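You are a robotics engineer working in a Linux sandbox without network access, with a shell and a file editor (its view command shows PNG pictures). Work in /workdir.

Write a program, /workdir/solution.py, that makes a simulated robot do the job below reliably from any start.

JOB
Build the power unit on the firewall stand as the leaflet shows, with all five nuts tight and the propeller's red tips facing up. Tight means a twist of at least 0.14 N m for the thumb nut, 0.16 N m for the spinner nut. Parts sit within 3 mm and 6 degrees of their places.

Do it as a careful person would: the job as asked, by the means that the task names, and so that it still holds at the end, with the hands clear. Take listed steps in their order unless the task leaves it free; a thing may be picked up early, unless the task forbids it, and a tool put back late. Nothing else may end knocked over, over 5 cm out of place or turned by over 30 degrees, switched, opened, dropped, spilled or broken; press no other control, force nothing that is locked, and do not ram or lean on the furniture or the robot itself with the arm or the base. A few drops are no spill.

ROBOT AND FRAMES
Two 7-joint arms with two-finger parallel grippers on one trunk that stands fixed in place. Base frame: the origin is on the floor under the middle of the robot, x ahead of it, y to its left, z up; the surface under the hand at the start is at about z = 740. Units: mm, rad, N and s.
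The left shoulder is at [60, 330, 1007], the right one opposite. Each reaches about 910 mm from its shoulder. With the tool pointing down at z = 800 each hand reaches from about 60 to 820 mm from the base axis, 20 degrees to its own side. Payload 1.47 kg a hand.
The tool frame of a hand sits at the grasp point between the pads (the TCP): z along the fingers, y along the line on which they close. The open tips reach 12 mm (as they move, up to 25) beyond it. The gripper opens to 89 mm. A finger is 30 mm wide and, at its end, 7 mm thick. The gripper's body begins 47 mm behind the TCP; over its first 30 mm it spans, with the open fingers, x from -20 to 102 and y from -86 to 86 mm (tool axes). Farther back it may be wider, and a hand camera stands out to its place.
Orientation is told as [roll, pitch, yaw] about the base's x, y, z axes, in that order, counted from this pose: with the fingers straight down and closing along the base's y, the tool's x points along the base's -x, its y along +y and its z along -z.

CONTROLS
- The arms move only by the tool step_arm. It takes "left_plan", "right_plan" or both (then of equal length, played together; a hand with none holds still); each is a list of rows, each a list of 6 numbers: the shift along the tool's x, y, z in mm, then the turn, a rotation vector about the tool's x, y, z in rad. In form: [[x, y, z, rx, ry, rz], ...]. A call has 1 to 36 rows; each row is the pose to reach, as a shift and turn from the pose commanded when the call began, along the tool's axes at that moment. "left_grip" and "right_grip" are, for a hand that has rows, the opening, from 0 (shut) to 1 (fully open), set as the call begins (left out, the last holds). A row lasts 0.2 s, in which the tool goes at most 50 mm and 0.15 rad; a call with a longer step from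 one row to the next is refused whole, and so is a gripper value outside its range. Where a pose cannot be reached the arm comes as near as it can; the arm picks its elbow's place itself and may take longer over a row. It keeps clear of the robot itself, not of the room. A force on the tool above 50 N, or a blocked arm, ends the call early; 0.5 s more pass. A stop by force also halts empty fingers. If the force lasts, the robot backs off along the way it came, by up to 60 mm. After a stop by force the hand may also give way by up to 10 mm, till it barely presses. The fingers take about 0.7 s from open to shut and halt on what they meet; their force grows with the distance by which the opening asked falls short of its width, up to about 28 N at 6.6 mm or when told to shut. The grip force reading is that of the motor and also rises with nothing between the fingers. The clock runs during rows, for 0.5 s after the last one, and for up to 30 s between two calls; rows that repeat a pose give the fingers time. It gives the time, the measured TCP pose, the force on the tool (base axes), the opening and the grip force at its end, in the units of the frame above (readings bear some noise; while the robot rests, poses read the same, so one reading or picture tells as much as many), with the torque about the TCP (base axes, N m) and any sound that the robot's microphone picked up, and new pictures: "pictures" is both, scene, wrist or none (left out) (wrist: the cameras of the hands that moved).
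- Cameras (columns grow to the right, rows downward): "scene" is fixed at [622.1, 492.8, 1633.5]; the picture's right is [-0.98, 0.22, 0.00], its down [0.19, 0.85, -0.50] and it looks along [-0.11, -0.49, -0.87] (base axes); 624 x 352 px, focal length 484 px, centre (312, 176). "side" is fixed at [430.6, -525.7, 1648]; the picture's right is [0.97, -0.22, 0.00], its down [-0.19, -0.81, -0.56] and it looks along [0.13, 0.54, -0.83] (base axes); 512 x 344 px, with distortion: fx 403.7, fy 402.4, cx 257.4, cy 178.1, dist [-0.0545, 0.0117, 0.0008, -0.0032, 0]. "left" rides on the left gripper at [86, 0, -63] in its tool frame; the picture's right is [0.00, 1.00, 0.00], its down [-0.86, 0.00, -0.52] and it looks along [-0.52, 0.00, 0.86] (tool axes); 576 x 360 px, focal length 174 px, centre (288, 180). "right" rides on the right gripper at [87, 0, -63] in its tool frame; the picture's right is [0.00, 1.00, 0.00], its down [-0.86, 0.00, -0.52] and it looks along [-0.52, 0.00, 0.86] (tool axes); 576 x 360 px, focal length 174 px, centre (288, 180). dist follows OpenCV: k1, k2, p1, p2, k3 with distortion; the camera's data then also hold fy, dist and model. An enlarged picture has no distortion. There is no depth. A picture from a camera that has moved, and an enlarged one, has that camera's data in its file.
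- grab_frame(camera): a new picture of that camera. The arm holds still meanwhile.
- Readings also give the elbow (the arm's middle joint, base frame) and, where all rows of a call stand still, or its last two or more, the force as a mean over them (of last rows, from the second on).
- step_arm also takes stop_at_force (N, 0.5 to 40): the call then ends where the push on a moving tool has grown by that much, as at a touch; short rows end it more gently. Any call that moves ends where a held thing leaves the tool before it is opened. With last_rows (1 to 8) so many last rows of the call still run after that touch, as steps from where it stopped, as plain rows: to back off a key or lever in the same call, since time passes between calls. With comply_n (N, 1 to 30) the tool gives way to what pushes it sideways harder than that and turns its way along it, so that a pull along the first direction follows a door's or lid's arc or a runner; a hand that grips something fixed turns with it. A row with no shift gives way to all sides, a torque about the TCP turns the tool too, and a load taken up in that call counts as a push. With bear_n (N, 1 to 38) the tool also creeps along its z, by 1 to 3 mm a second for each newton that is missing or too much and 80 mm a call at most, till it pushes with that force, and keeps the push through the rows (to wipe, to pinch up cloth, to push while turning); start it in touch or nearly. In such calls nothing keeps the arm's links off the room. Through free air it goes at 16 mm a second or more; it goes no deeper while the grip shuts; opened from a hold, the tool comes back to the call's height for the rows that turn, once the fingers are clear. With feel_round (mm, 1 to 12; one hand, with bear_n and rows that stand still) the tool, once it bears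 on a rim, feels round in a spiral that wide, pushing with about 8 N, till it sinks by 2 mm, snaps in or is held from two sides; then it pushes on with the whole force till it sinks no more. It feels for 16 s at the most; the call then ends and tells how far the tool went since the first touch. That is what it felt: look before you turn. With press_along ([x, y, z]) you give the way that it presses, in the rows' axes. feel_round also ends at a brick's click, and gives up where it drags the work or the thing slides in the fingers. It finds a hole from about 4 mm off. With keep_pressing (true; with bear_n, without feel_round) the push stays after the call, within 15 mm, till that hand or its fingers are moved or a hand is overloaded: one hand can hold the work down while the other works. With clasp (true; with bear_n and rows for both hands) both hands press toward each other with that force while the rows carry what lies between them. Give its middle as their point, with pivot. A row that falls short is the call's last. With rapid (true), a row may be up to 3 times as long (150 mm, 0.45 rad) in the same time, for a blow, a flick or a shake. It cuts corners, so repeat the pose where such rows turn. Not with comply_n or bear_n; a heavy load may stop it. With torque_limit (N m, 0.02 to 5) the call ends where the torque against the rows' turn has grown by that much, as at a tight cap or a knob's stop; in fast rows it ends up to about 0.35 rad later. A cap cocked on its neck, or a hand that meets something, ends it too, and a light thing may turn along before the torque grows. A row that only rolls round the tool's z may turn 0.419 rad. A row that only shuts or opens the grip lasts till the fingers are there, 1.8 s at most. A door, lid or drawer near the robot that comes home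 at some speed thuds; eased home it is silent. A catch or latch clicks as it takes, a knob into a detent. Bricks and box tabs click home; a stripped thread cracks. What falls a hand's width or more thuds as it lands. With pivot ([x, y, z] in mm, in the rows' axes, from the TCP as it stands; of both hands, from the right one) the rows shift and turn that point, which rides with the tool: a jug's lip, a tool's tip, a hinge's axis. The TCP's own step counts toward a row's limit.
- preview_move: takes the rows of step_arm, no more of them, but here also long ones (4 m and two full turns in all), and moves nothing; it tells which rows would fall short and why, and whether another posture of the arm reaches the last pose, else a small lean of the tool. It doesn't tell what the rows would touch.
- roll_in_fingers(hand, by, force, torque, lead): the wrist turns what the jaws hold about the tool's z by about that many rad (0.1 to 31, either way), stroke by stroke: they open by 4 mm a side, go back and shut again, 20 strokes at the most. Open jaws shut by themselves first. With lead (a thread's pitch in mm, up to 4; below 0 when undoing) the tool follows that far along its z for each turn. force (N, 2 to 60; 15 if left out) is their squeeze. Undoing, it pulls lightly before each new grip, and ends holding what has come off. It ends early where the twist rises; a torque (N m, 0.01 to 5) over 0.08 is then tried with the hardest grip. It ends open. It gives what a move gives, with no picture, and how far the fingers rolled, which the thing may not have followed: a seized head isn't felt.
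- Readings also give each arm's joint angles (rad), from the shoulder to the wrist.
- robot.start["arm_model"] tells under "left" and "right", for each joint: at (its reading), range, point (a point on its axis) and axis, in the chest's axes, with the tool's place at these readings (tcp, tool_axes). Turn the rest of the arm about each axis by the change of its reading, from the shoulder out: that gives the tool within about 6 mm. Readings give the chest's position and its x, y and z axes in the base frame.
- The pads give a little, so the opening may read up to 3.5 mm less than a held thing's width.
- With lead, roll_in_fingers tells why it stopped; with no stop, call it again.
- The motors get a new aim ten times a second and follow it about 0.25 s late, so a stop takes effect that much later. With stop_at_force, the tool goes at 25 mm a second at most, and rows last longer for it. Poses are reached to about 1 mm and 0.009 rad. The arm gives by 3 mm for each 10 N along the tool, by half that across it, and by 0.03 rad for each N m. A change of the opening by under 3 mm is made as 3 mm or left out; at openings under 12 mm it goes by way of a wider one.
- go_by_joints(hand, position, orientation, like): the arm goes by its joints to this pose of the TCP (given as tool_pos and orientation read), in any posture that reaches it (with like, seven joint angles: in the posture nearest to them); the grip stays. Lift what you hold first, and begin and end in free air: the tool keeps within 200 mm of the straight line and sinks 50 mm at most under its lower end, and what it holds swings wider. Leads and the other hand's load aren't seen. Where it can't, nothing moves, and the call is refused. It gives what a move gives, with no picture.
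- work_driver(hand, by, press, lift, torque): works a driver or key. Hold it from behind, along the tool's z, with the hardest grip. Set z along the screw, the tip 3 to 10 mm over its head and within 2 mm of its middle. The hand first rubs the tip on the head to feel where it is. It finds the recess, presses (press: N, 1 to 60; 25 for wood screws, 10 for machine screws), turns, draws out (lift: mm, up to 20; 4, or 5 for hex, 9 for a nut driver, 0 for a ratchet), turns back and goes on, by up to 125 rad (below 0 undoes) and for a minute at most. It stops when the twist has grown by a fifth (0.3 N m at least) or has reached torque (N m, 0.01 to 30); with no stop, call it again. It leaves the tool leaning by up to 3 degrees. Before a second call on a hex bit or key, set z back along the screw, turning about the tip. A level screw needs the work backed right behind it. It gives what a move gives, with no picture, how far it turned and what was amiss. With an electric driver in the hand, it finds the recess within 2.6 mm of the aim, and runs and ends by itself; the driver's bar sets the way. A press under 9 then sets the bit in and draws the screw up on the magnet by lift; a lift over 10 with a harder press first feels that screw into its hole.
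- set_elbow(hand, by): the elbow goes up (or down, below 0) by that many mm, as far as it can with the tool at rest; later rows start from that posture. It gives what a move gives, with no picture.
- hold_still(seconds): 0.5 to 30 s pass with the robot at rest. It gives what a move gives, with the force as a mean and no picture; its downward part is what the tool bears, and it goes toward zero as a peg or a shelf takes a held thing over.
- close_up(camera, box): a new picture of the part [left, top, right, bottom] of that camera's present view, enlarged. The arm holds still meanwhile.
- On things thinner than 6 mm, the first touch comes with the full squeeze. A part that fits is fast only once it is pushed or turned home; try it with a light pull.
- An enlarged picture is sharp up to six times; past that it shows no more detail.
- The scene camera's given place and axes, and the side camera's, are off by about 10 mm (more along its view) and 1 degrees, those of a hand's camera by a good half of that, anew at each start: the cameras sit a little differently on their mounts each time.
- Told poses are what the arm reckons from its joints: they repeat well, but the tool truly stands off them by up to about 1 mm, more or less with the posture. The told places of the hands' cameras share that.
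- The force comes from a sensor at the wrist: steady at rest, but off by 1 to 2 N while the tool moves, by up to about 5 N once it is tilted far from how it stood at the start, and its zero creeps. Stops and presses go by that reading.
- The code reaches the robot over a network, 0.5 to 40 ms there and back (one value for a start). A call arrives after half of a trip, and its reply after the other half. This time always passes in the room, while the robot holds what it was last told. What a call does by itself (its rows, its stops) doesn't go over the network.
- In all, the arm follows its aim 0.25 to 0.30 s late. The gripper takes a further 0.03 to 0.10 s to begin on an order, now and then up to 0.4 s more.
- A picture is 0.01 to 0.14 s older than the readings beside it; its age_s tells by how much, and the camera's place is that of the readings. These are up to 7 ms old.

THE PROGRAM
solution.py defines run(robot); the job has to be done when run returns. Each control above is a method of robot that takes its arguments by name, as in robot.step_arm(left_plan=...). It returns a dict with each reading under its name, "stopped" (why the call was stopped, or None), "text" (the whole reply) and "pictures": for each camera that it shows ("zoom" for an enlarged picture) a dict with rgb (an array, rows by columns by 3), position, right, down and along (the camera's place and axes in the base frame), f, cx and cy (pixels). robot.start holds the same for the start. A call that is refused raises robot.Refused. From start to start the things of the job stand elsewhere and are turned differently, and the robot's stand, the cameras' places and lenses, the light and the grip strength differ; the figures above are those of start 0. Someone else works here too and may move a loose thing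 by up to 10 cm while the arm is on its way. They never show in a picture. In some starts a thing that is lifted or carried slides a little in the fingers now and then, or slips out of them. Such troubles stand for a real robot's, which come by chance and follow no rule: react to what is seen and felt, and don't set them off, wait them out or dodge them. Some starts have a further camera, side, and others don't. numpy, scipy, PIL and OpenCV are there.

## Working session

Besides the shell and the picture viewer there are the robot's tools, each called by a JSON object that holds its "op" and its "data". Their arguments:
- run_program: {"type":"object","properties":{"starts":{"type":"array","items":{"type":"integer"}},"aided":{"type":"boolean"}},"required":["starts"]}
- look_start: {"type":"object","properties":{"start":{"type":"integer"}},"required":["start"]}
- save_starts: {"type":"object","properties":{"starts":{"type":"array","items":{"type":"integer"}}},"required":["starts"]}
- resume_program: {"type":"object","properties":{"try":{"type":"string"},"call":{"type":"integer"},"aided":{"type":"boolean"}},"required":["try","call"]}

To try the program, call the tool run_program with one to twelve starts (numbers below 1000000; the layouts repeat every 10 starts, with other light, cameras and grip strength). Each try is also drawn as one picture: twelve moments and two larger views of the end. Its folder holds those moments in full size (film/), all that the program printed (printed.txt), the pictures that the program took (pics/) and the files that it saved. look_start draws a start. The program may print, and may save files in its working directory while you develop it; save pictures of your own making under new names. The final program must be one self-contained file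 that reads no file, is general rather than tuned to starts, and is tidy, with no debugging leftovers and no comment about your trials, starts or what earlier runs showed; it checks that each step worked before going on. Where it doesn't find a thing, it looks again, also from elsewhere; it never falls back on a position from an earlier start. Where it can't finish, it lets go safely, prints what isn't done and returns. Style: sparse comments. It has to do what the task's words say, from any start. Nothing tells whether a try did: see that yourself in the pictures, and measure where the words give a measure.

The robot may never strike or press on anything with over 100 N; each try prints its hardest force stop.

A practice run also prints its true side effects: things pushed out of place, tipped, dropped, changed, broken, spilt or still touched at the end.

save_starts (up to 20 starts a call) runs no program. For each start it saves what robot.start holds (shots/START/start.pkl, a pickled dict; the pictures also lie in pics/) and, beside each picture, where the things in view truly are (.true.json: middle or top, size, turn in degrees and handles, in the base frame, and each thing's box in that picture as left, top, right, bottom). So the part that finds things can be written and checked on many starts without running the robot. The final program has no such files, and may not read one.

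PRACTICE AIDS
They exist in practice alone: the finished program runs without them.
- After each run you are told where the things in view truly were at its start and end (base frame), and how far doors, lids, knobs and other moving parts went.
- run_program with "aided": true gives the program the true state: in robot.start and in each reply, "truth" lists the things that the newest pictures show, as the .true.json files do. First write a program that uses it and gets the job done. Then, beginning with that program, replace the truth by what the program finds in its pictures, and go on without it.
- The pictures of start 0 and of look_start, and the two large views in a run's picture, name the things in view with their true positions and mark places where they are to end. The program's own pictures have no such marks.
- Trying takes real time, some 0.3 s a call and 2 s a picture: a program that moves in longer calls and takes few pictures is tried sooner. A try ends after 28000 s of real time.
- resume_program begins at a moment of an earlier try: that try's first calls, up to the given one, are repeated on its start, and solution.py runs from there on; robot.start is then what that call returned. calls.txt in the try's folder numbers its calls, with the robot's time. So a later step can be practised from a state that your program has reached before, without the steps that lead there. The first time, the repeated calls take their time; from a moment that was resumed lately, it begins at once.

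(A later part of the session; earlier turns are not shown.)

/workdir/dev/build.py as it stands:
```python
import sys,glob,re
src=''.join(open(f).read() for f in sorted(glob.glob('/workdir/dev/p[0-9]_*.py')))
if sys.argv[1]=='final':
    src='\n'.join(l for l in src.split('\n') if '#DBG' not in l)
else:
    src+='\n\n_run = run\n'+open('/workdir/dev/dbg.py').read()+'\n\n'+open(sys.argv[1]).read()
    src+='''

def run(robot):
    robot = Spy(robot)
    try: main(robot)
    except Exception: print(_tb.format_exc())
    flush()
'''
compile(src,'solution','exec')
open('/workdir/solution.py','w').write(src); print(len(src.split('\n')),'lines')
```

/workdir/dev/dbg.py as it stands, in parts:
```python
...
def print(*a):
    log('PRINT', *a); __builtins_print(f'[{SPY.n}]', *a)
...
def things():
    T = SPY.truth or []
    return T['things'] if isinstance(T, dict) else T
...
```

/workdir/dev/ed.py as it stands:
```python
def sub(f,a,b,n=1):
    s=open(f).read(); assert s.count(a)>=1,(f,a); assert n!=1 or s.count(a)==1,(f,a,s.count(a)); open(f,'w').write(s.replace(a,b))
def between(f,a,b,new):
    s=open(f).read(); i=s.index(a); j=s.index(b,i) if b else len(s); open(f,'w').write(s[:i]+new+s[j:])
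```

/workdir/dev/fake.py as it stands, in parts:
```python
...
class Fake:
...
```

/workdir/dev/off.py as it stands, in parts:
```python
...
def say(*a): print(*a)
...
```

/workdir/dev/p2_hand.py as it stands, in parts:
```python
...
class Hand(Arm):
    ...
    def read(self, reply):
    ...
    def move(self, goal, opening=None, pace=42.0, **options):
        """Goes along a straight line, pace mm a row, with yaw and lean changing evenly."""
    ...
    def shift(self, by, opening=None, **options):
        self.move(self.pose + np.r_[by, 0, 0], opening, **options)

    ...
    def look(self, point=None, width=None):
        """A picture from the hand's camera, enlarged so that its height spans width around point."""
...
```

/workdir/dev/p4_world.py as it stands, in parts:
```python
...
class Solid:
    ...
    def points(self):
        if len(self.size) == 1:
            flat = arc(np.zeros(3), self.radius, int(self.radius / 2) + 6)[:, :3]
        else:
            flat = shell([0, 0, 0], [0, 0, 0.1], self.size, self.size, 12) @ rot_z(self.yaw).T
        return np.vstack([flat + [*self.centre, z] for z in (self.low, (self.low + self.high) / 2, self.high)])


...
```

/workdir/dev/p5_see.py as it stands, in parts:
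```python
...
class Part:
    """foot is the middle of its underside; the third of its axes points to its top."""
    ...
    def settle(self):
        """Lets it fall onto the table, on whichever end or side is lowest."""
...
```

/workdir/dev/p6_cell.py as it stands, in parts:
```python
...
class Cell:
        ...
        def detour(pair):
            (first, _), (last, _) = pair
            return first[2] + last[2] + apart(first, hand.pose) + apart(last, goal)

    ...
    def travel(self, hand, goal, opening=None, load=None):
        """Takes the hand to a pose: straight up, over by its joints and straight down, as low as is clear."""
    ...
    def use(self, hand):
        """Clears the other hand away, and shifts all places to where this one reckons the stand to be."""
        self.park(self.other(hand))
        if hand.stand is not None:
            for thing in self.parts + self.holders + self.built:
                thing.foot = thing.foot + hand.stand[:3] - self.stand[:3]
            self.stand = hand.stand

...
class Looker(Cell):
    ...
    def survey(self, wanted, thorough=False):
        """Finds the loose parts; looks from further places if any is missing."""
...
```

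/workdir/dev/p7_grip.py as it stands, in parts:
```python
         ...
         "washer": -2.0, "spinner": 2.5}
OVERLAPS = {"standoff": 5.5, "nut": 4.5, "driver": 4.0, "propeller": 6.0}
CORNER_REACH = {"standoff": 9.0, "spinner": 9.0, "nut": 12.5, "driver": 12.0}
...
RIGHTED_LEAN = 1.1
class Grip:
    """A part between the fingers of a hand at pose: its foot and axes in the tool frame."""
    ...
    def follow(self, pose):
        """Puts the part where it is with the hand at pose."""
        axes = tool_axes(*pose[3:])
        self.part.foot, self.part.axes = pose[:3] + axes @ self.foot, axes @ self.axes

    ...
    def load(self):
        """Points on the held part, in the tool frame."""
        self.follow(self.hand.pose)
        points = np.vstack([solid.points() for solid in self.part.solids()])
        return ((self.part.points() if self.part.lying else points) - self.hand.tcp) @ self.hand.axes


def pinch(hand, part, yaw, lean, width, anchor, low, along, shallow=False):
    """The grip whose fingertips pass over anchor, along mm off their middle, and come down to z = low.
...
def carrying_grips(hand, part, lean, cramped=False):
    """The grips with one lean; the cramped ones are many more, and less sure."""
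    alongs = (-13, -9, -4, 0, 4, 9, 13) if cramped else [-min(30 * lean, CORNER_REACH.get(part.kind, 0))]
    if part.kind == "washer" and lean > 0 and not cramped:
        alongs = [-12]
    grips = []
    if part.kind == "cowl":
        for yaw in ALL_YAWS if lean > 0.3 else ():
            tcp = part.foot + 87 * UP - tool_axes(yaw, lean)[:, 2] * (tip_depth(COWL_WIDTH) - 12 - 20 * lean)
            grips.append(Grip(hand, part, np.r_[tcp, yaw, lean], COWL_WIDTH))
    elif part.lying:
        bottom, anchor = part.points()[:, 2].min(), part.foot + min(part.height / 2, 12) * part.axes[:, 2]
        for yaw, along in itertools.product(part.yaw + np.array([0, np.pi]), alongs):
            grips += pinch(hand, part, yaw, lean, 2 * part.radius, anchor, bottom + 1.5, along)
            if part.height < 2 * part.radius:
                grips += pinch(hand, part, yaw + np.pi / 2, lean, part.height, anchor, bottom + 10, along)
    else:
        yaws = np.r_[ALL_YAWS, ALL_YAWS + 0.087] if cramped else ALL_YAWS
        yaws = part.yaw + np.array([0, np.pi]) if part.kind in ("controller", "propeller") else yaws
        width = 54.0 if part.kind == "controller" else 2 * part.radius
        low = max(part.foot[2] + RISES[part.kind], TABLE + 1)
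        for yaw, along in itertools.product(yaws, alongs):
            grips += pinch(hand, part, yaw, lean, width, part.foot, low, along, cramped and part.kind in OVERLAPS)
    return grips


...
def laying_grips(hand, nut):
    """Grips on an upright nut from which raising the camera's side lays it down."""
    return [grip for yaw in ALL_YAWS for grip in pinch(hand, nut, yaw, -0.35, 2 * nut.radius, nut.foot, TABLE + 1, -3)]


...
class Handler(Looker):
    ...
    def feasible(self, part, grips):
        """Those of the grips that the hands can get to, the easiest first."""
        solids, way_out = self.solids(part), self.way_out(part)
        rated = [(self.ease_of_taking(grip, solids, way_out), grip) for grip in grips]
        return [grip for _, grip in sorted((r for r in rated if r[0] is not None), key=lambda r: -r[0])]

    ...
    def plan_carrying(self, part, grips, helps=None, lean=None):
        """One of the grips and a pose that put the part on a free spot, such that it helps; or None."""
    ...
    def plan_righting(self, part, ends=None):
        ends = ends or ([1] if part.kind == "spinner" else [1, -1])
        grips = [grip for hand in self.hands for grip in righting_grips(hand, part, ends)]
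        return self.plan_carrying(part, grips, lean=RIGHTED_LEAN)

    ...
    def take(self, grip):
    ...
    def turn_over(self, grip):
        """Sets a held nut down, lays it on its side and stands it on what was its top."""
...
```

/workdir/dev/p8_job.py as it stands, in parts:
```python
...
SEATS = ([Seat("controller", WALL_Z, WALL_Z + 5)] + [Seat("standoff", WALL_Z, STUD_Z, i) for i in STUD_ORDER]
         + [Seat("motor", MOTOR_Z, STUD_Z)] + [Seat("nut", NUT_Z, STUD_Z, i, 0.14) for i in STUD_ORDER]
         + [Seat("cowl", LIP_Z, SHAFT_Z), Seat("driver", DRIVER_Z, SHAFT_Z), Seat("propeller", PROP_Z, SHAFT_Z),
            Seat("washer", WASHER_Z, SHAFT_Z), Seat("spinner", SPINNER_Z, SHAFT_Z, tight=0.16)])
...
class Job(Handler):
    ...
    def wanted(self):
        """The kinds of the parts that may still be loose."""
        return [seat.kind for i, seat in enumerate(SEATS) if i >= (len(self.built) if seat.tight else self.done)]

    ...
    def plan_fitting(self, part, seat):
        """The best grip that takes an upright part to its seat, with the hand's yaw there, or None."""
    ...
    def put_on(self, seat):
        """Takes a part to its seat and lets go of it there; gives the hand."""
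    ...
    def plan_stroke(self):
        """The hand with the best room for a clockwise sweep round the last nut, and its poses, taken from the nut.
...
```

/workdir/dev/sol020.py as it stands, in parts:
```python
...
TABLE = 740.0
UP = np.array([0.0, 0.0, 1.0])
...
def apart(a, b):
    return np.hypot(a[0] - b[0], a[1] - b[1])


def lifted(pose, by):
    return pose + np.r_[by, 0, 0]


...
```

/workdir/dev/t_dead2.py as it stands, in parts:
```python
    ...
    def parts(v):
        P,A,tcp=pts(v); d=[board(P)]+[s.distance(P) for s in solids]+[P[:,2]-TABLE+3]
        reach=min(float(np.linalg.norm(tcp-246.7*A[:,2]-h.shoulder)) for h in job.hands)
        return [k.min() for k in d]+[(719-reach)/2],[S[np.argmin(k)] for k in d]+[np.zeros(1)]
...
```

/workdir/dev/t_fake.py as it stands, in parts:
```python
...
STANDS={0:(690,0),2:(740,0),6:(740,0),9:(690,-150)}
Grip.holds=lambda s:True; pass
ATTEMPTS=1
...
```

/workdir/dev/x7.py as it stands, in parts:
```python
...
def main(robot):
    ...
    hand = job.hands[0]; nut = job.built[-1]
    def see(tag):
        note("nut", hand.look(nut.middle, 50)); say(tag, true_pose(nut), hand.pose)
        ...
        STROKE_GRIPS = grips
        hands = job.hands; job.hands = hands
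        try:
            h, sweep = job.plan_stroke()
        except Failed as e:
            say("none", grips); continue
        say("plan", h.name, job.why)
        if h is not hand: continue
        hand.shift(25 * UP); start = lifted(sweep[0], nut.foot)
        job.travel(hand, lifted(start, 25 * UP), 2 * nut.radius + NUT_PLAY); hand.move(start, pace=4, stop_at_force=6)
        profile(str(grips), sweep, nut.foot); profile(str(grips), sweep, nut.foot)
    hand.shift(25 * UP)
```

```bash
cd /workdir/dev; python3 - <<'E'
from ed import *
sub('p7_grip.py','''            if part.height < 2 * part.radius:
                grips += pinch(hand, part, yaw + np.pi / 2, lean, part.height, anchor, bottom + 10, along)
''','''            if part.kind in END_RISES:
                low = bottom + END_RISES[part.kind]
                grips += pinch(hand, part, yaw + np.pi / 2, lean, part.height, anchor, low, along)
''')
sub('p7_grip.py','''OVERLAPS = {''','''END_RISES = {"nut": 10.0, "driver": 10.0, "standoff": 1.5}  # for a lying part that is taken by its ends
OVERLAPS = {''')
s=open('x7.py').read()
i=s.index('    def see(')
s=s[:i]+'''    hand.shift(25 * UP)
    job.survey(job.wanted())
    h, sweep = job.plan_stroke(); job.use(h); hand = h
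    nut = job.built[-1]; base = lifted(sweep[0], nut.foot)
    job.travel(hand, lifted(base, 25 * UP), 27); hand.move(base, pace=4); hand.move(base); hand.grip(0.0)
    grip = Grip(hand, job.built.pop(), hand.pose, 19.6); job.held = grip; hand.shift(25 * UP, pace=4)
    job.fetch = lambda seat: (grip, base[3])
    def raw(tag):
        grip.hand.look(); say(tag, nut.middle, [t for t in things() if t["name"] == "thumb nut" and apart(t["centre"], nut.middle) < 30])
    carry = job.carry
    def carry2(g, pose):
        global grip_
        carry(g, pose); g.hand.look(); say("after", nut.middle, nut.axes[:, 2], [(t["centre"], t["tilt"], t["yaw"]) for t in things() if t["name"] == "thumb nut" and apart(t["centre"], nut.middle) < 30])
    job.carry = carry2
    try: job.put_on(SEATS[7])
    except Failed as e: print(e)
    for k in range(4):
        try:
            grips = job.feasible(nut, [g for h in job.hands[k % 2:k % 2 + 1] for g in carrying_grips(h, nut, 0.2)])
            job.take(grips[0]); job.turn_over(grips[0]); print("turned", k)
        except Failed as e:
            print(e); break
    else:
        del job.fetch
        job.parts = [p for p in job.parts if p.kind != "nut" or p is nut]
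        job.put_on(SEATS[7]); print("on")
'''
open('x9.py','w').write(s)
E
python3 build.py x9.py; cat > /tmp/t.py <<'E'
import os; os.chdir('/workdir/dev')
exec(open("off.py").read()); exec(open("fake.py").read())
import time
job=Job(Fake(3)); job.stand,G=pickle.load(open('/tmp/s103.pkl','rb'))
def mk(k,f,a):
    p=Part(k,f); p.axes=a; return p
job.parts,job.holders,job.built=[[mk(*x) for x in g] for g in G]
part=[p for p in job.parts if p.kind=='standoff'][0]
def do(plan):
    g,pose=plan; g.follow(pose); g.part.settle(); print(g.hand.name,g.part.kind,g.start,g.width,'->',pose,g.part.middle,g.part.axes[:,2],round(time.time()-t,1),flush=True)
for i in range(4):
    t=time.time()
    if not part.lying and job.plan_fitting(part,SEATS[4]): print('fit'); break
    do(job.detour(part,SEATS[4]))
nut=Part('nut',[440,-20,TABLE]); job.parts.append(nut); t=time.time()
top=lambda n: job.plan_righting(n,[-1])
plan=job.plan_carrying(nut,[g for h in job.hands for g in laying_grips(h,nut)],top,RIGHTED_LEAN); g=plan[0]; g.follow(plan[1]); print('drop',nut.points()[:,2].min()-TABLE, np.degrees(nut.tilt)); do(plan); do(top(nut))
E
OMP_NUM_THREADS=1 python3 /tmp/t.py 2>&1
```

```text
1942 lines
left cowl [684.99 167.96 821.58   2.97   0.35] 86.0 -> [637.12 214.51 821.58   3.14   0.35] [635.14 214.51 784.  ] [0. 0. 1.] 2.1
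Traceback (most recent call last):
  File "/tmp/t.py", line 14, in <module>
    do(job.detour(part,SEATS[4]))
    ~~^^^^^^^^^^^^^^^^^^^^^^^^^^^
  File "/tmp/t.py", line 10, in do
    g,pose=plan; g.follow(pose); g.part.settle(); print(g.hand.name,g.part.kind,g.start,g.width,'->',pose,g.part.middle,g.part.axes[:,2],round(time.time()-t,1),flush=True)
    ^^^^^^
TypeError: cannot unpack non-iterable NoneType object
```

```bash
cd /workdir/dev; python3 - <<'E'
s=open('/tmp/t.py').read()
s=s.replace("for i in range(4):","job.parts=[p for p in job.parts if p.kind!='cowl']\nfor i in range(4):")
open('/tmp/t.py','w').write(s)
E
OMP_NUM_THREADS=1 python3 /tmp/t.py 2>&1
```

```text
left standoff [807.54 121.63 765.36   2.42   1.15] 25.0 -> [397.13  97.93 765.36   3.84   1.15] [410.14 109.51 746.99] [-0.64  0.77  0.  ] 1.1
left standoff [413.65 105.32 768.95   2.27  -0.2 ] 14.0 -> [413.57 128.91 765.96   1.4    1.1 ] [410.73 112.8  752.5 ] [0. 0. 1.] 0.1
fit
drop 1.3698284525567033 83.07888029396938
right nut [448.72 -12.68 769.62   3.84  -0.35] 19.6 -> [378.23 -71.3  765.97   2.44   1.1 ] [395.14 -85.49 749.78] [-0.77  0.64  0.  ] 0.6
left nut [400.51 -89.99 766.49   2.44   0.  ] 19.6 -> [397.18 -73.95 765.97   1.4    1.1 ] [395.62 -82.81 746.  ] [0. 0. 1.] 0.7
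```

{"op": "resume_program", "data": {"try": "020_start107", "call": 617, "aided": true}}

```text
start 107: the program ran to its end; ended at 1310 s after 194 calls; force stops 0; side effects: none; picture: runs/024_start107/film.png
truly, at the start (base frame, mm): speed controller middle [569.0, 127.0, 747.0], turned -171.0 degrees; standoff middle [511.0, 259.0, 752.0], turned 150.0 degrees; standoff middle [479.0, 135.0, 752.0], turned -65.0 degrees; standoff middle [423.0, 54.0, 752.0], turned -33.0 degrees; standoff middle [537.0, -51.0, 760.0], turned 27.0 degrees; outrunner motor middle [720.0, -215.0, 786.0], turned -27.0 degrees; round cowl middle [704.0, 217.0, 784.0], turned 90.0 degrees; propeller driver middle [714.0, 102.0, 745.0], turned 113.0 degrees; wooden propeller middle [632.0, -324.0, 768.0], turned -89.0 degrees; propeller washer middle [501.0, -128.0, 758.0], turned -93.0 degrees; thumb nut middle [589.0, 206.0, 746.0], turned -1.0 degrees; thumb nut middle [510.0, 97.0, 749.0], turned -1.0 degrees; thumb nut middle [601.0, -210.0, 746.0], turned -22.0 degrees; thumb nut middle [372.0, -7.0, 746.0], turned -63.0 degrees; spinner nut middle [523.0, -248.0, 752.0], turned 178.0 degrees; main wheel middle [515.0, -411.0, 771.0], turned -90.0 degrees
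truly, at the end (base frame, mm): speed controller middle [690.0, -50.0, 803.0], turned -90.0 degrees; standoff middle [648.0, -92.0, 808.0], turned 121.0 degrees; standoff middle [732.0, -92.0, 808.0], turned -94.0 degrees; standoff middle [648.0, -7.0, 808.0], turned -6.0 degrees; outrunner motor middle [691.0, -50.0, 867.0], turned 0.0 degrees; round cowl middle [704.0, 217.0, 784.0], turned 90.0 degrees; propeller driver middle [714.0, 102.0, 745.0], turned 113.0 degrees; wooden propeller middle [632.0, -324.0, 768.0], turned -89.0 degrees; propeller washer middle [501.0, -128.0, 758.0], turned -93.0 degrees; thumb nut middle [363.0, -110.0, 746.0], turned 128.0 degrees; thumb nut middle [510.0, 97.0, 749.0], turned -1.0 degrees; thumb nut middle [372.0, -7.0, 746.0], turned -63.0 degrees; spinner nut middle [523.0, -248.0, 752.0], turned 178.0 degrees; peg board middle [530.0, -33.0, 749.0], turned -93.0 degrees; main wheel middle [515.0, -411.0, 771.0], turned -90.0 degrees; propeller rest middle [632.0, -324.0, 755.0], turned -89.0 degrees
[100] it did not catch the thread, and has been turned over
[149] turned 0
[193] it slipped out of the fingers
```

```bash
cd /workdir; cut -c1-260 runs/024_start107/log.txt
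```

```text
[4 1038s] gently [ 0.  0. 90.]
[43 1067s] survey 7 of 7 boar91(531,-35,740) rest79(633,-326,740) prop87(632,-325,762) cowl70(703,216,740) nut95(374,-7,740) wash94(502,-130,756) spinL76(523,-249,758) nutL85(511,97,750) driv84(715,101,740)
[46 1090s] gently [  8.86   1.59 -88.93]
[55 1105s] held nut [ 0.57 -1.08  0.05] 0.11 0.83 ERR [-0.7 -0.2  0.1] t180
[58 1110s]   down [0.15 0.56] [-0.1 -0.3  0. ] -0.01 False
[66 1121s] set down nut [397.47 -97.47 768.5    3.84   0.1 ] None
[72 1131s] seen nut left [ 401.53 -108.75  769.62    2.27   -0.35] [-0.34 -0.93  0.  ] 0.91 ERR [ 0.3 -1.5 -0. ] t180
[75 1136s] shut 19.6 27.8 [-0.2 -1.  -0.5]
[83 1150s] set down nut [398.01 117.44 765.97   1.4    1.1 ] None
[84 1150s] after [393.76  95.8  749.78] [0.18 0.98 0.  ] [([394.0, 98.0, 749.0], 90, -9.0)]
[88 1155s] seen nut left [392.5   88.92 766.49   1.39   0.  ] [ 0.61  0.94 -0.  ] 0.83 ERR [ 0.3 -1.2  0.8] t90
[91 1160s] shut 18.4 27.5 [-0.1 -0.4 -0.2]
[99 1172s] set down nut [397.67 106.04 765.97   1.4    1.1 ] None
[100 1172s] after [395.98  97.05 746.  ] [0. 0. 1.] [([395.0, 99.0, 746.0], 0, 57.0)]
[100 1172s] PRINT it did not catch the thread, and has been turned over
[106 1181s] seen nut right [396.56  97.75 769.48   4.01   0.2 ] [-0.34  1.47 -0.  ] 0.85 ERR [-0.8  0.1  0. ] t0
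[109 1185s] shut 19.6 27.9 [-0.5 -0.1 -0.3]
[116 1196s] set down nut [395.06 -99.63 769.25   2.79   0.2 ] None
[120 1201s] seen nut right [403.74 -92.91 769.62   3.67  -0.35] [-0.57  0.4  -0.  ] 0.9 ERR [-0.7  0.8 -0. ] t0
[123 1206s] shut 20.1 27.8 [-0.4  0.  -0.7]
[125 1209s] refused [0.56 0.27 0.04 2.06 0.01 1.16 0.07] [ 0.06  0.37  0.    2.43  1.29  1.17 -2.77]
[132 1220s] set down nut [ 398.01 -121.05  765.97    4.89    1.1 ] None
[133 1220s] after [394.41 -99.83 749.78] [ 0.17 -0.98  0.  ] [([391.0, -102.0, 749.0], 90, 10.0)]
[137 1225s] seen nut right [393.2  -92.94 766.49   4.89   0.  ] [-5.09 -2.39 -0.  ] 0.81 ERR [-1.6 -0.2  0.8] t90
[140 1230s] shut 18.4 27.5 [-0.4 -0.1 -0.6]
[148 1243s] set down nut [ 396.21 -110.85  765.97    4.89    1.1 ] None
[149 1243s] after [ 394.37 -101.97  746.  ] [0. 0. 1.] [([394.0, -102.0, 746.0], 180, -58.0)]
[149 1243s] PRINT turned 0
[155 1252s] seen nut left [ 394.96 -102.67  769.48    2.27    0.2 ] [-1.39 -0.75  0.  ] 0.85 ERR [ 0.4 -1.3 -0. ] t180
[158 1256s] shut 19.6 28.2 [ 0.  -0.3 -0.1]
[165 1267s] set down nut [395.66  94.51 769.65   3.49   0.2 ] None
[171 1277s] seen nut right [403.19 103.31 769.62   4.01  -0.35] [-0.77 -0.31 -0.  ] 0.9 ERR [-1.4  0.8  0. ] t180
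[174 1281s] shut 20.1 28.4 [-0.4 -0.1 -0.9]
[182 1295s] set down nut [ 399.46 -122.25  765.97    4.89    1.1 ] None
[183 1295s] after [ 396.27 -100.03  749.78] [ 0.17 -0.99  0.  ] [([393.0, -102.0, 749.0], 90, 10.0)]
[187 1300s] seen nut right [394.42 -89.46 768.46   4.89  -0.15] [-4.69 -1.75 -0.  ] 0.8 ERR [-1.4  0.2  0.8] t90
[190 1305s] shut 18.4 28.0 [-0.3 -0.2 -0.5]
[193 1310s] travel: short stopped (right hand): the held thing left the tool; the commanded pose is now the measured one [ 354.3  -127.9   806.8    -1.35    0.19] [ 396.67 -113.43  790.97    4.89    1.1 ]
[193 1310s] PRINT it slipped out of the fingers
[193 1310s] real 506.95
```

```bash
cd /workdir/dev; sed -i 's/^Grip.holds=lambda s:True; pass/Grip.holds=lambda s:True; Job.insert=(lambda f: lambda s,g,seat,y:(f(s,g,seat,y), g.hand.shift(4.6*UP) if seat.tight else 0)[0])(Job.insert)/' t_fake.py; (OMP_NUM_THREADS=1 timeout 560 python3 t_fake.py 0 1 2 3 4 > /tmp/f0.txt 2>&1 &  OMP_NUM_THREADS=1 timeout 560 python3 t_fake.py 5 6 7 8 9 > /tmp/f1.txt 2>&1; wait); cat /tmp/f0.txt /tmp/f1.txt | sed 's/<[^>]*stroke[^>]*>//g' | cut -c1-1500
```

```text
LAYOUT 0 (690, 0)
  controller right [536. 207. 771.] [-64.  11.];  standoff left [475. 167. 777.] [120.  11.];  standoff right [ 590. -212.  777.] [190.  11.];  standoff left [431. -51. 775.] [130.   0.];  standoff right [ 447. -150.  775.] [200.   0.];  motor right [ 743. -181.  791.] [190.  11.];  nut left [ 444. -111.  769.] [130.  11.];   nut right [362. -31. 769.] [180.  11.];   nut left [392. 131. 767.] [150.   0.];   nut right [549. 136. 766.] [272.   0.]; < set down nut [397.04 -46.54 765.97   4.89   1.1 ] None >  nut right [395. -38. 767.] [220.   0.];   cowl left [699. 182. 822.] [170.  20.];  driver right [ 740. -324.  769.] [120.  11.];  propeller right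 [ 625. -275.  790.] [180.  11.];  washer left [504. -97. 782.] [160.  20.];  spinner right [ 626. -165.  770.] [165. -20.]; < set down spinner [383.18 -53.03 767.61   4.89   1.1 ] None >  spinner left [382. -44. 770.] [160.  11.]; [451] The power unit is built and all five nuts are tight.
time 43

LAYOUT 1 (690, -50)
 < make room standoff [ 792. -113.  740.] >  standoff right [ 793. -113.  788.] [180.  26.]; < set down standoff [ 365.65 -250.54  787.63    2.44    0.45] None >  controller right [403.  79. 768.] [-160.    0.];  standoff right [592. 100. 779.] [220.  20.];  standoff right [411. -64. 777.] [180.  11.];  standoff left [536. 238. 775.] [170.   0.];  standoff right [ 365. -250.  775.] [190.   0.];  motor right [ 742. -229.  791.] [200.  11.];  nut right [593. 140. 769.] [220.  11.];   nut right [533. -66. 777.] [270.  11.];   nut left [482.  95. 767.] [150.   0.];   nut right [363. -61. 767.] [220.   0.];   cowl left [710. 148. 822.] [160.  20.];  driver left [587.  56. 771.] [110.  29.];  propeller right [ 551. -340.  790.] [185.  11.];  washer right [ 504. -184.  781.] [170.  11.];  spinner right [ 429. -170.  770.] [168. -20.]; < set down spinner [362.8  -33.74 767.61   2.79   1.1 ] None >  spinner right [372. -37. 770.] [180.  11.]; [440] The power unit is built and all five nuts are tight.
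time 59

LAYOUT 2 (740, 0)
  controller left [542. 263. 771.] [-254.   11.];  standoff left [601. 225. 779.] [130.  29.];  standoff right [ 557. -181.  779.] [240.  29.];  standoff left [494. 129. 777.] [130.  11.];  standoff right [447. 123. 777.] [230.  11.];  motor right [ 791. -181.  792.] [210.  20.];  nut left [717. 119. 771.] [230.  20.];   nut right [ 617. -155.  771.] [160.  29.];   nut left [ 456. -158.  769.] [130.  11.];   nut left [629.  64. 770.] [-169.   40.]; < set down nut [438.46  40.   770.28   3.14   0.7 ] None >  nut left [452.  40. 766.] [180.   0.]; < set down nut [433.99  35.99 765.97   3.49   1.1 ] None >  nut right [443.  40. 769.] [220.  11.];   cowl left [741. 244. 819.] [150.  29.];  driver left [ 671. -148.  771.] [140.  29.];  propeller right [ 589. -274.  792.] [175.  20.];  washer left [554. -97. 782.] [160.  20.];  spinner right [ 620. -212.  770.] [192. -20.]; < set down spinner [412.8  -28.74 767.61   2.79   1.1 ] None >  spinner left [422. -32. 771.] [90. 20.]; [463] The power unit is built and all five nuts are tight.
time 42

LAYOUT 3 (690, -50)
 < make room standoff [795.  99. 740.] >  standoff left [786. 104. 782.] [150.  26.]; < set down standoff [384.14  20.   781.98   3.14   0.45] None > < make room driver [ 807. -122.  740.] >  driver right [ 801. -122.  770.] [  0. -14.]; < set down driver [ 354.7  -156.06  770.02    3.84   -0.25] None >  controller right [440. 121. 768.] [-11.   0.];  standoff left [ 633. -185.  779.] [140.  20.];  standoff right [ 576. -181.  777.] [250.  11.];  standoff left [413. -77. 775.] [130.   0.];  standoff right [395.  20. 775.] [230.   0.];  motor right [ 716. -226.  791.] [190.  11.];  nut left [578.  13. 771.] [180.  40.];   nut right [575. -77. 769.] [180.  52.];   nut left [ 542. -234.  769.]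 [130.  11.];   nut right [462. 232. 767.] [220.   0.];   cowl left [685. 168. 822.] [170.  20.];  driver right [ 350. -159.  769.] [270.  11.];  propeller right [ 626. -338.  790.] [182.  11.];  washer right [ 508. -146.  781.] [180.  11.];  spinner right [ 447. -223.  770.] [305. -20.]; < set down spinner [362.8  -33.74 767.61   2.79   1.1 ] None >  spinner right [372. -37. 770.] [180.  11.]; [462] The power unit is built and all five nuts are tight.
time 78

LAYOUT 4 (690, -50)
  controller right [472. 192. 768.] [-179.    0.];  standoff left [756.  53. 779.] [120.  20.];  standoff right [ 799. -138.  779.] [220.  40.];  standoff right [582.  57. 775.] [230.   0.];  standoff right [501. -12. 783.] [220.   0.];  motor right [ 664. -218.  791.] [200.  11.];  nut right [ 765. -225.  769.] [230.  11.];   nut right [ 509. -117.  777.] [190.  11.];   nut left [419. -23. 767.] [140.   0.];   nut right [542. 227. 769.] [210.  11.];   cowl left [658. 167. 822.] [160.  20.];  driver right [448.  35. 769.] [200.  11.];  propeller right [ 550. -337.  790.] [174.  11.];  washer right [ 514. -174.  781.] [180.  11.];  spinner right [ 424. -145.  770.] [225. -20.]; < set down spinner [398.18 -58.03 767.61   4.89   1.1 ] None >  spinner right [397. -48. 770.] [260.  11.]; [428] The power unit is built and all five nuts are tight.
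time 40

LAYOUT 5 (690, -50)
 < make room standoff [816. -87. 740.] >  standoff right [804. -89. 782.] [ 10. -20.]; < set down standoff [451.57 129.21 781.58   3.49  -0.35] None >  controller right [435. -73. 768.] [-132.    0.];  standoff right [549. 128. 779.] [220.  20.];  standoff right [618. 199. 779.] [210.  29.];  standoff left [440. 125. 775.] [150.   0.];  standoff right [ 420. -165.  775.] [200.   0.];  motor right [ 664. -220.  791.] [190.  11.];  nut right [618. 104. 769.] [220.  11.];   nut right [559. 196. 769.] [230.  11.];   nut left [509. 187. 767.] [160.   0.];   nut right [372.  58. 767.] [230.   0.];   cowl left [728. 133. 822.] [160.  20.];  driver right [441.  16. 769.] [240.  11.];  propeller right [ 540. -320.  790.] [180.  11.];  washer right [ 518. -155.  781.] [180.  11.];  spinner right [ 557. -243.  770.] [115. -20.]; < set down spinner [398.18 -58.03 767.61   4.89   1.1 ] None >  spinner right [397. -48. 770.] [260.  11.]; [438] The power unit is built and all five nuts are tight.
time 56

LAYOUT 6 (740, 0)
  controller left [578. 210. 771.] [-32.  11.];  standoff left [650. 118. 779.] [200.  29.];  standoff right [ 624. -215.  779.] [230.  29.];  standoff left [486.  67. 777.] [130.  11.];  standoff right [429.  98. 777.] [230.  11.];  motor right [ 787. -154.  792.] [200.  20.];  nut left [556. -48. 779.] [110.  29.];   nut right [493. -37. 771.] [170.  29.];   nut left [431.  32. 769.] [110.  11.];   nut right [ 424. -105.  769.] [260.  11.];   cowl left [738. 239. 819.] [150.  29.];  driver left [ 520. -159.  770.] [130.  20.];  propeller right [ 652. -285.  792.] [178.  20.];  washer left [554. -97. 782.] [160.  20.];  spinner right [ 688. -190.  766.] [175.   0.]; < set down spinner [422.46 -41.32 766.33   3.84   0.  ] None >  spinner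 right [430. -35. 770.] [220. -20.]; < set down spinner [412.79 -28.74 767.62   2.79   1.1 ] None >  spinner left [421. -32. 771.] [90. 20.]; [445] The power unit is built and all five nuts are tight.
time 36

LAYOUT 7 (690, -50)
  controller left [568. 131. 771.] [-261.   11.];  standoff left [537. -51. 787.] [170.  20.];  standoff right [480. 136. 777.] [230.  11.];  standoff left [423.  54. 775.] [140.   0.];  standoff right [512. 260. 777.] [230.  11.];  motor right [ 716. -215.  791.] [180.  11.];  nut right [ 602. -210.  769.] [190.  11.];   nut right [590. 207. 769.] [220.  11.];   nut left [372.  -7. 767.] [130.   0.];   nut right [510. 108. 768.] [269.  -9.]; < set down nut [397.49 -54.12 765.97   4.89   1.1 ] None >  nut right [395. -42. 767.] [220.   0.];   cowl left [706. 217. 822.] [170.  20.];  driver left [715. 102. 770.] [160.  20.];  propeller right [ 627. -324.  790.] [181.  11.];  washer right [ 508. -127.  781.] [190.  11.];  spinner right [ 529. -246.  766.] [-160.    0.]; < set down spinner [402.54 -33.68 766.33   3.84   0.  ] None >  spinner left [395. -40. 770.] [ 40. -20.]; < set down spinner [398.18  53.03 767.62   1.4    1.1 ] None >  spinner right [397.  45. 770.] [250.  11.]; [455] The power unit is built and all five nuts are tight.
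time 44

LAYOUT 8 (690, -50)
  controller right [538. 130. 768.] [-104.    0.];  standoff right [588.  76. 779.] [220.  20.];  standoff right [522.   3. 785.] [220.  11.];  standoff left [449.  34. 775.] [140.   0.];  standoff right [412. 108. 775.] [230.   0.];  motor right [ 688. -229.  791.] [190.  11.];  nut right [ 592. -195.  769.] [190.  11.];   nut right [427. -21. 769.] [250.  11.];   nut left [505. 223. 767.] [170.   0.];   nut right [ 415. -189.  767.] [200.   0.];   cowl left [698. 140. 822.] [160.  20.];  driver right [ 723. -381.  770.] [90. 20.];  propeller right [ 631. -351.  790.] [181.  11.];  washer right [ 508. -146.  781.] [180.  11.];  spinner right [ 547. -254.  770.] [130. -20.]; < set down spinner [362.8  -33.74 767.61   2.79   1.1 ] None >  spinner right [372. -37. 770.] [180.  11.]; [425] The power unit is built and all five nuts are tight.
time 41

LAYOUT 9 (690, -150)
  controller right [520.  15. 768.] [-81.   0.];  standoff right [ 640. -271.  777.] [190.  11.];  standoff right [ 612. -356.  777.] [180.  11.];  standoff right [ 441. -165.  775.] [200.   0.];  standoff right [ 388. -254.  775.] [190.   0.];  motor right [ 729. -325.  789.] [190.   0.];  nut right [592.  92. 769.] [220.  11.];   nut right [ 513. -331.  767.] [180.   0.];   nut left [ 489. -105.  777.] [130.  11.];   nut right [475.  80. 767.] [220.   0.];   cowl right [728.  42. 822.] [210.  20.];  driver right [ 713. -484.  767.] [140.   0.];  propeller right [ 623. -430.  790.] [181.  11.];  washer right [ 501. -246.  779.] [190.   0.];  spinner right [ 432. -341.  770.] [125. -20.]; < set down spinner [398.18 -23.03 767.61   4.89   1.1 ] None >  spinner right [397. -14. 767.] [220.   0.]; [412] The power unit is built and all five nuts are tight.
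time 38
```

```bash
cd /workdir/dev; python3 build.py final; awk 'length>120' ../solution.py; python3 -m pyflakes ../solution.py 2>/dev/null; grep -n "say(\|log(\|note(\|DBG\|open(" ../solution.py; cp ../solution.py sol025.py; mkdir -p bak025; cp p[0-9]_*.py bak025/; pgrep -a python; df -h /workdir | tail -1
```

```text
1775 lines
97:    logs = np.log(colours + 6.0)
/dev/vda        252G  5.5G   76G   7% /
```

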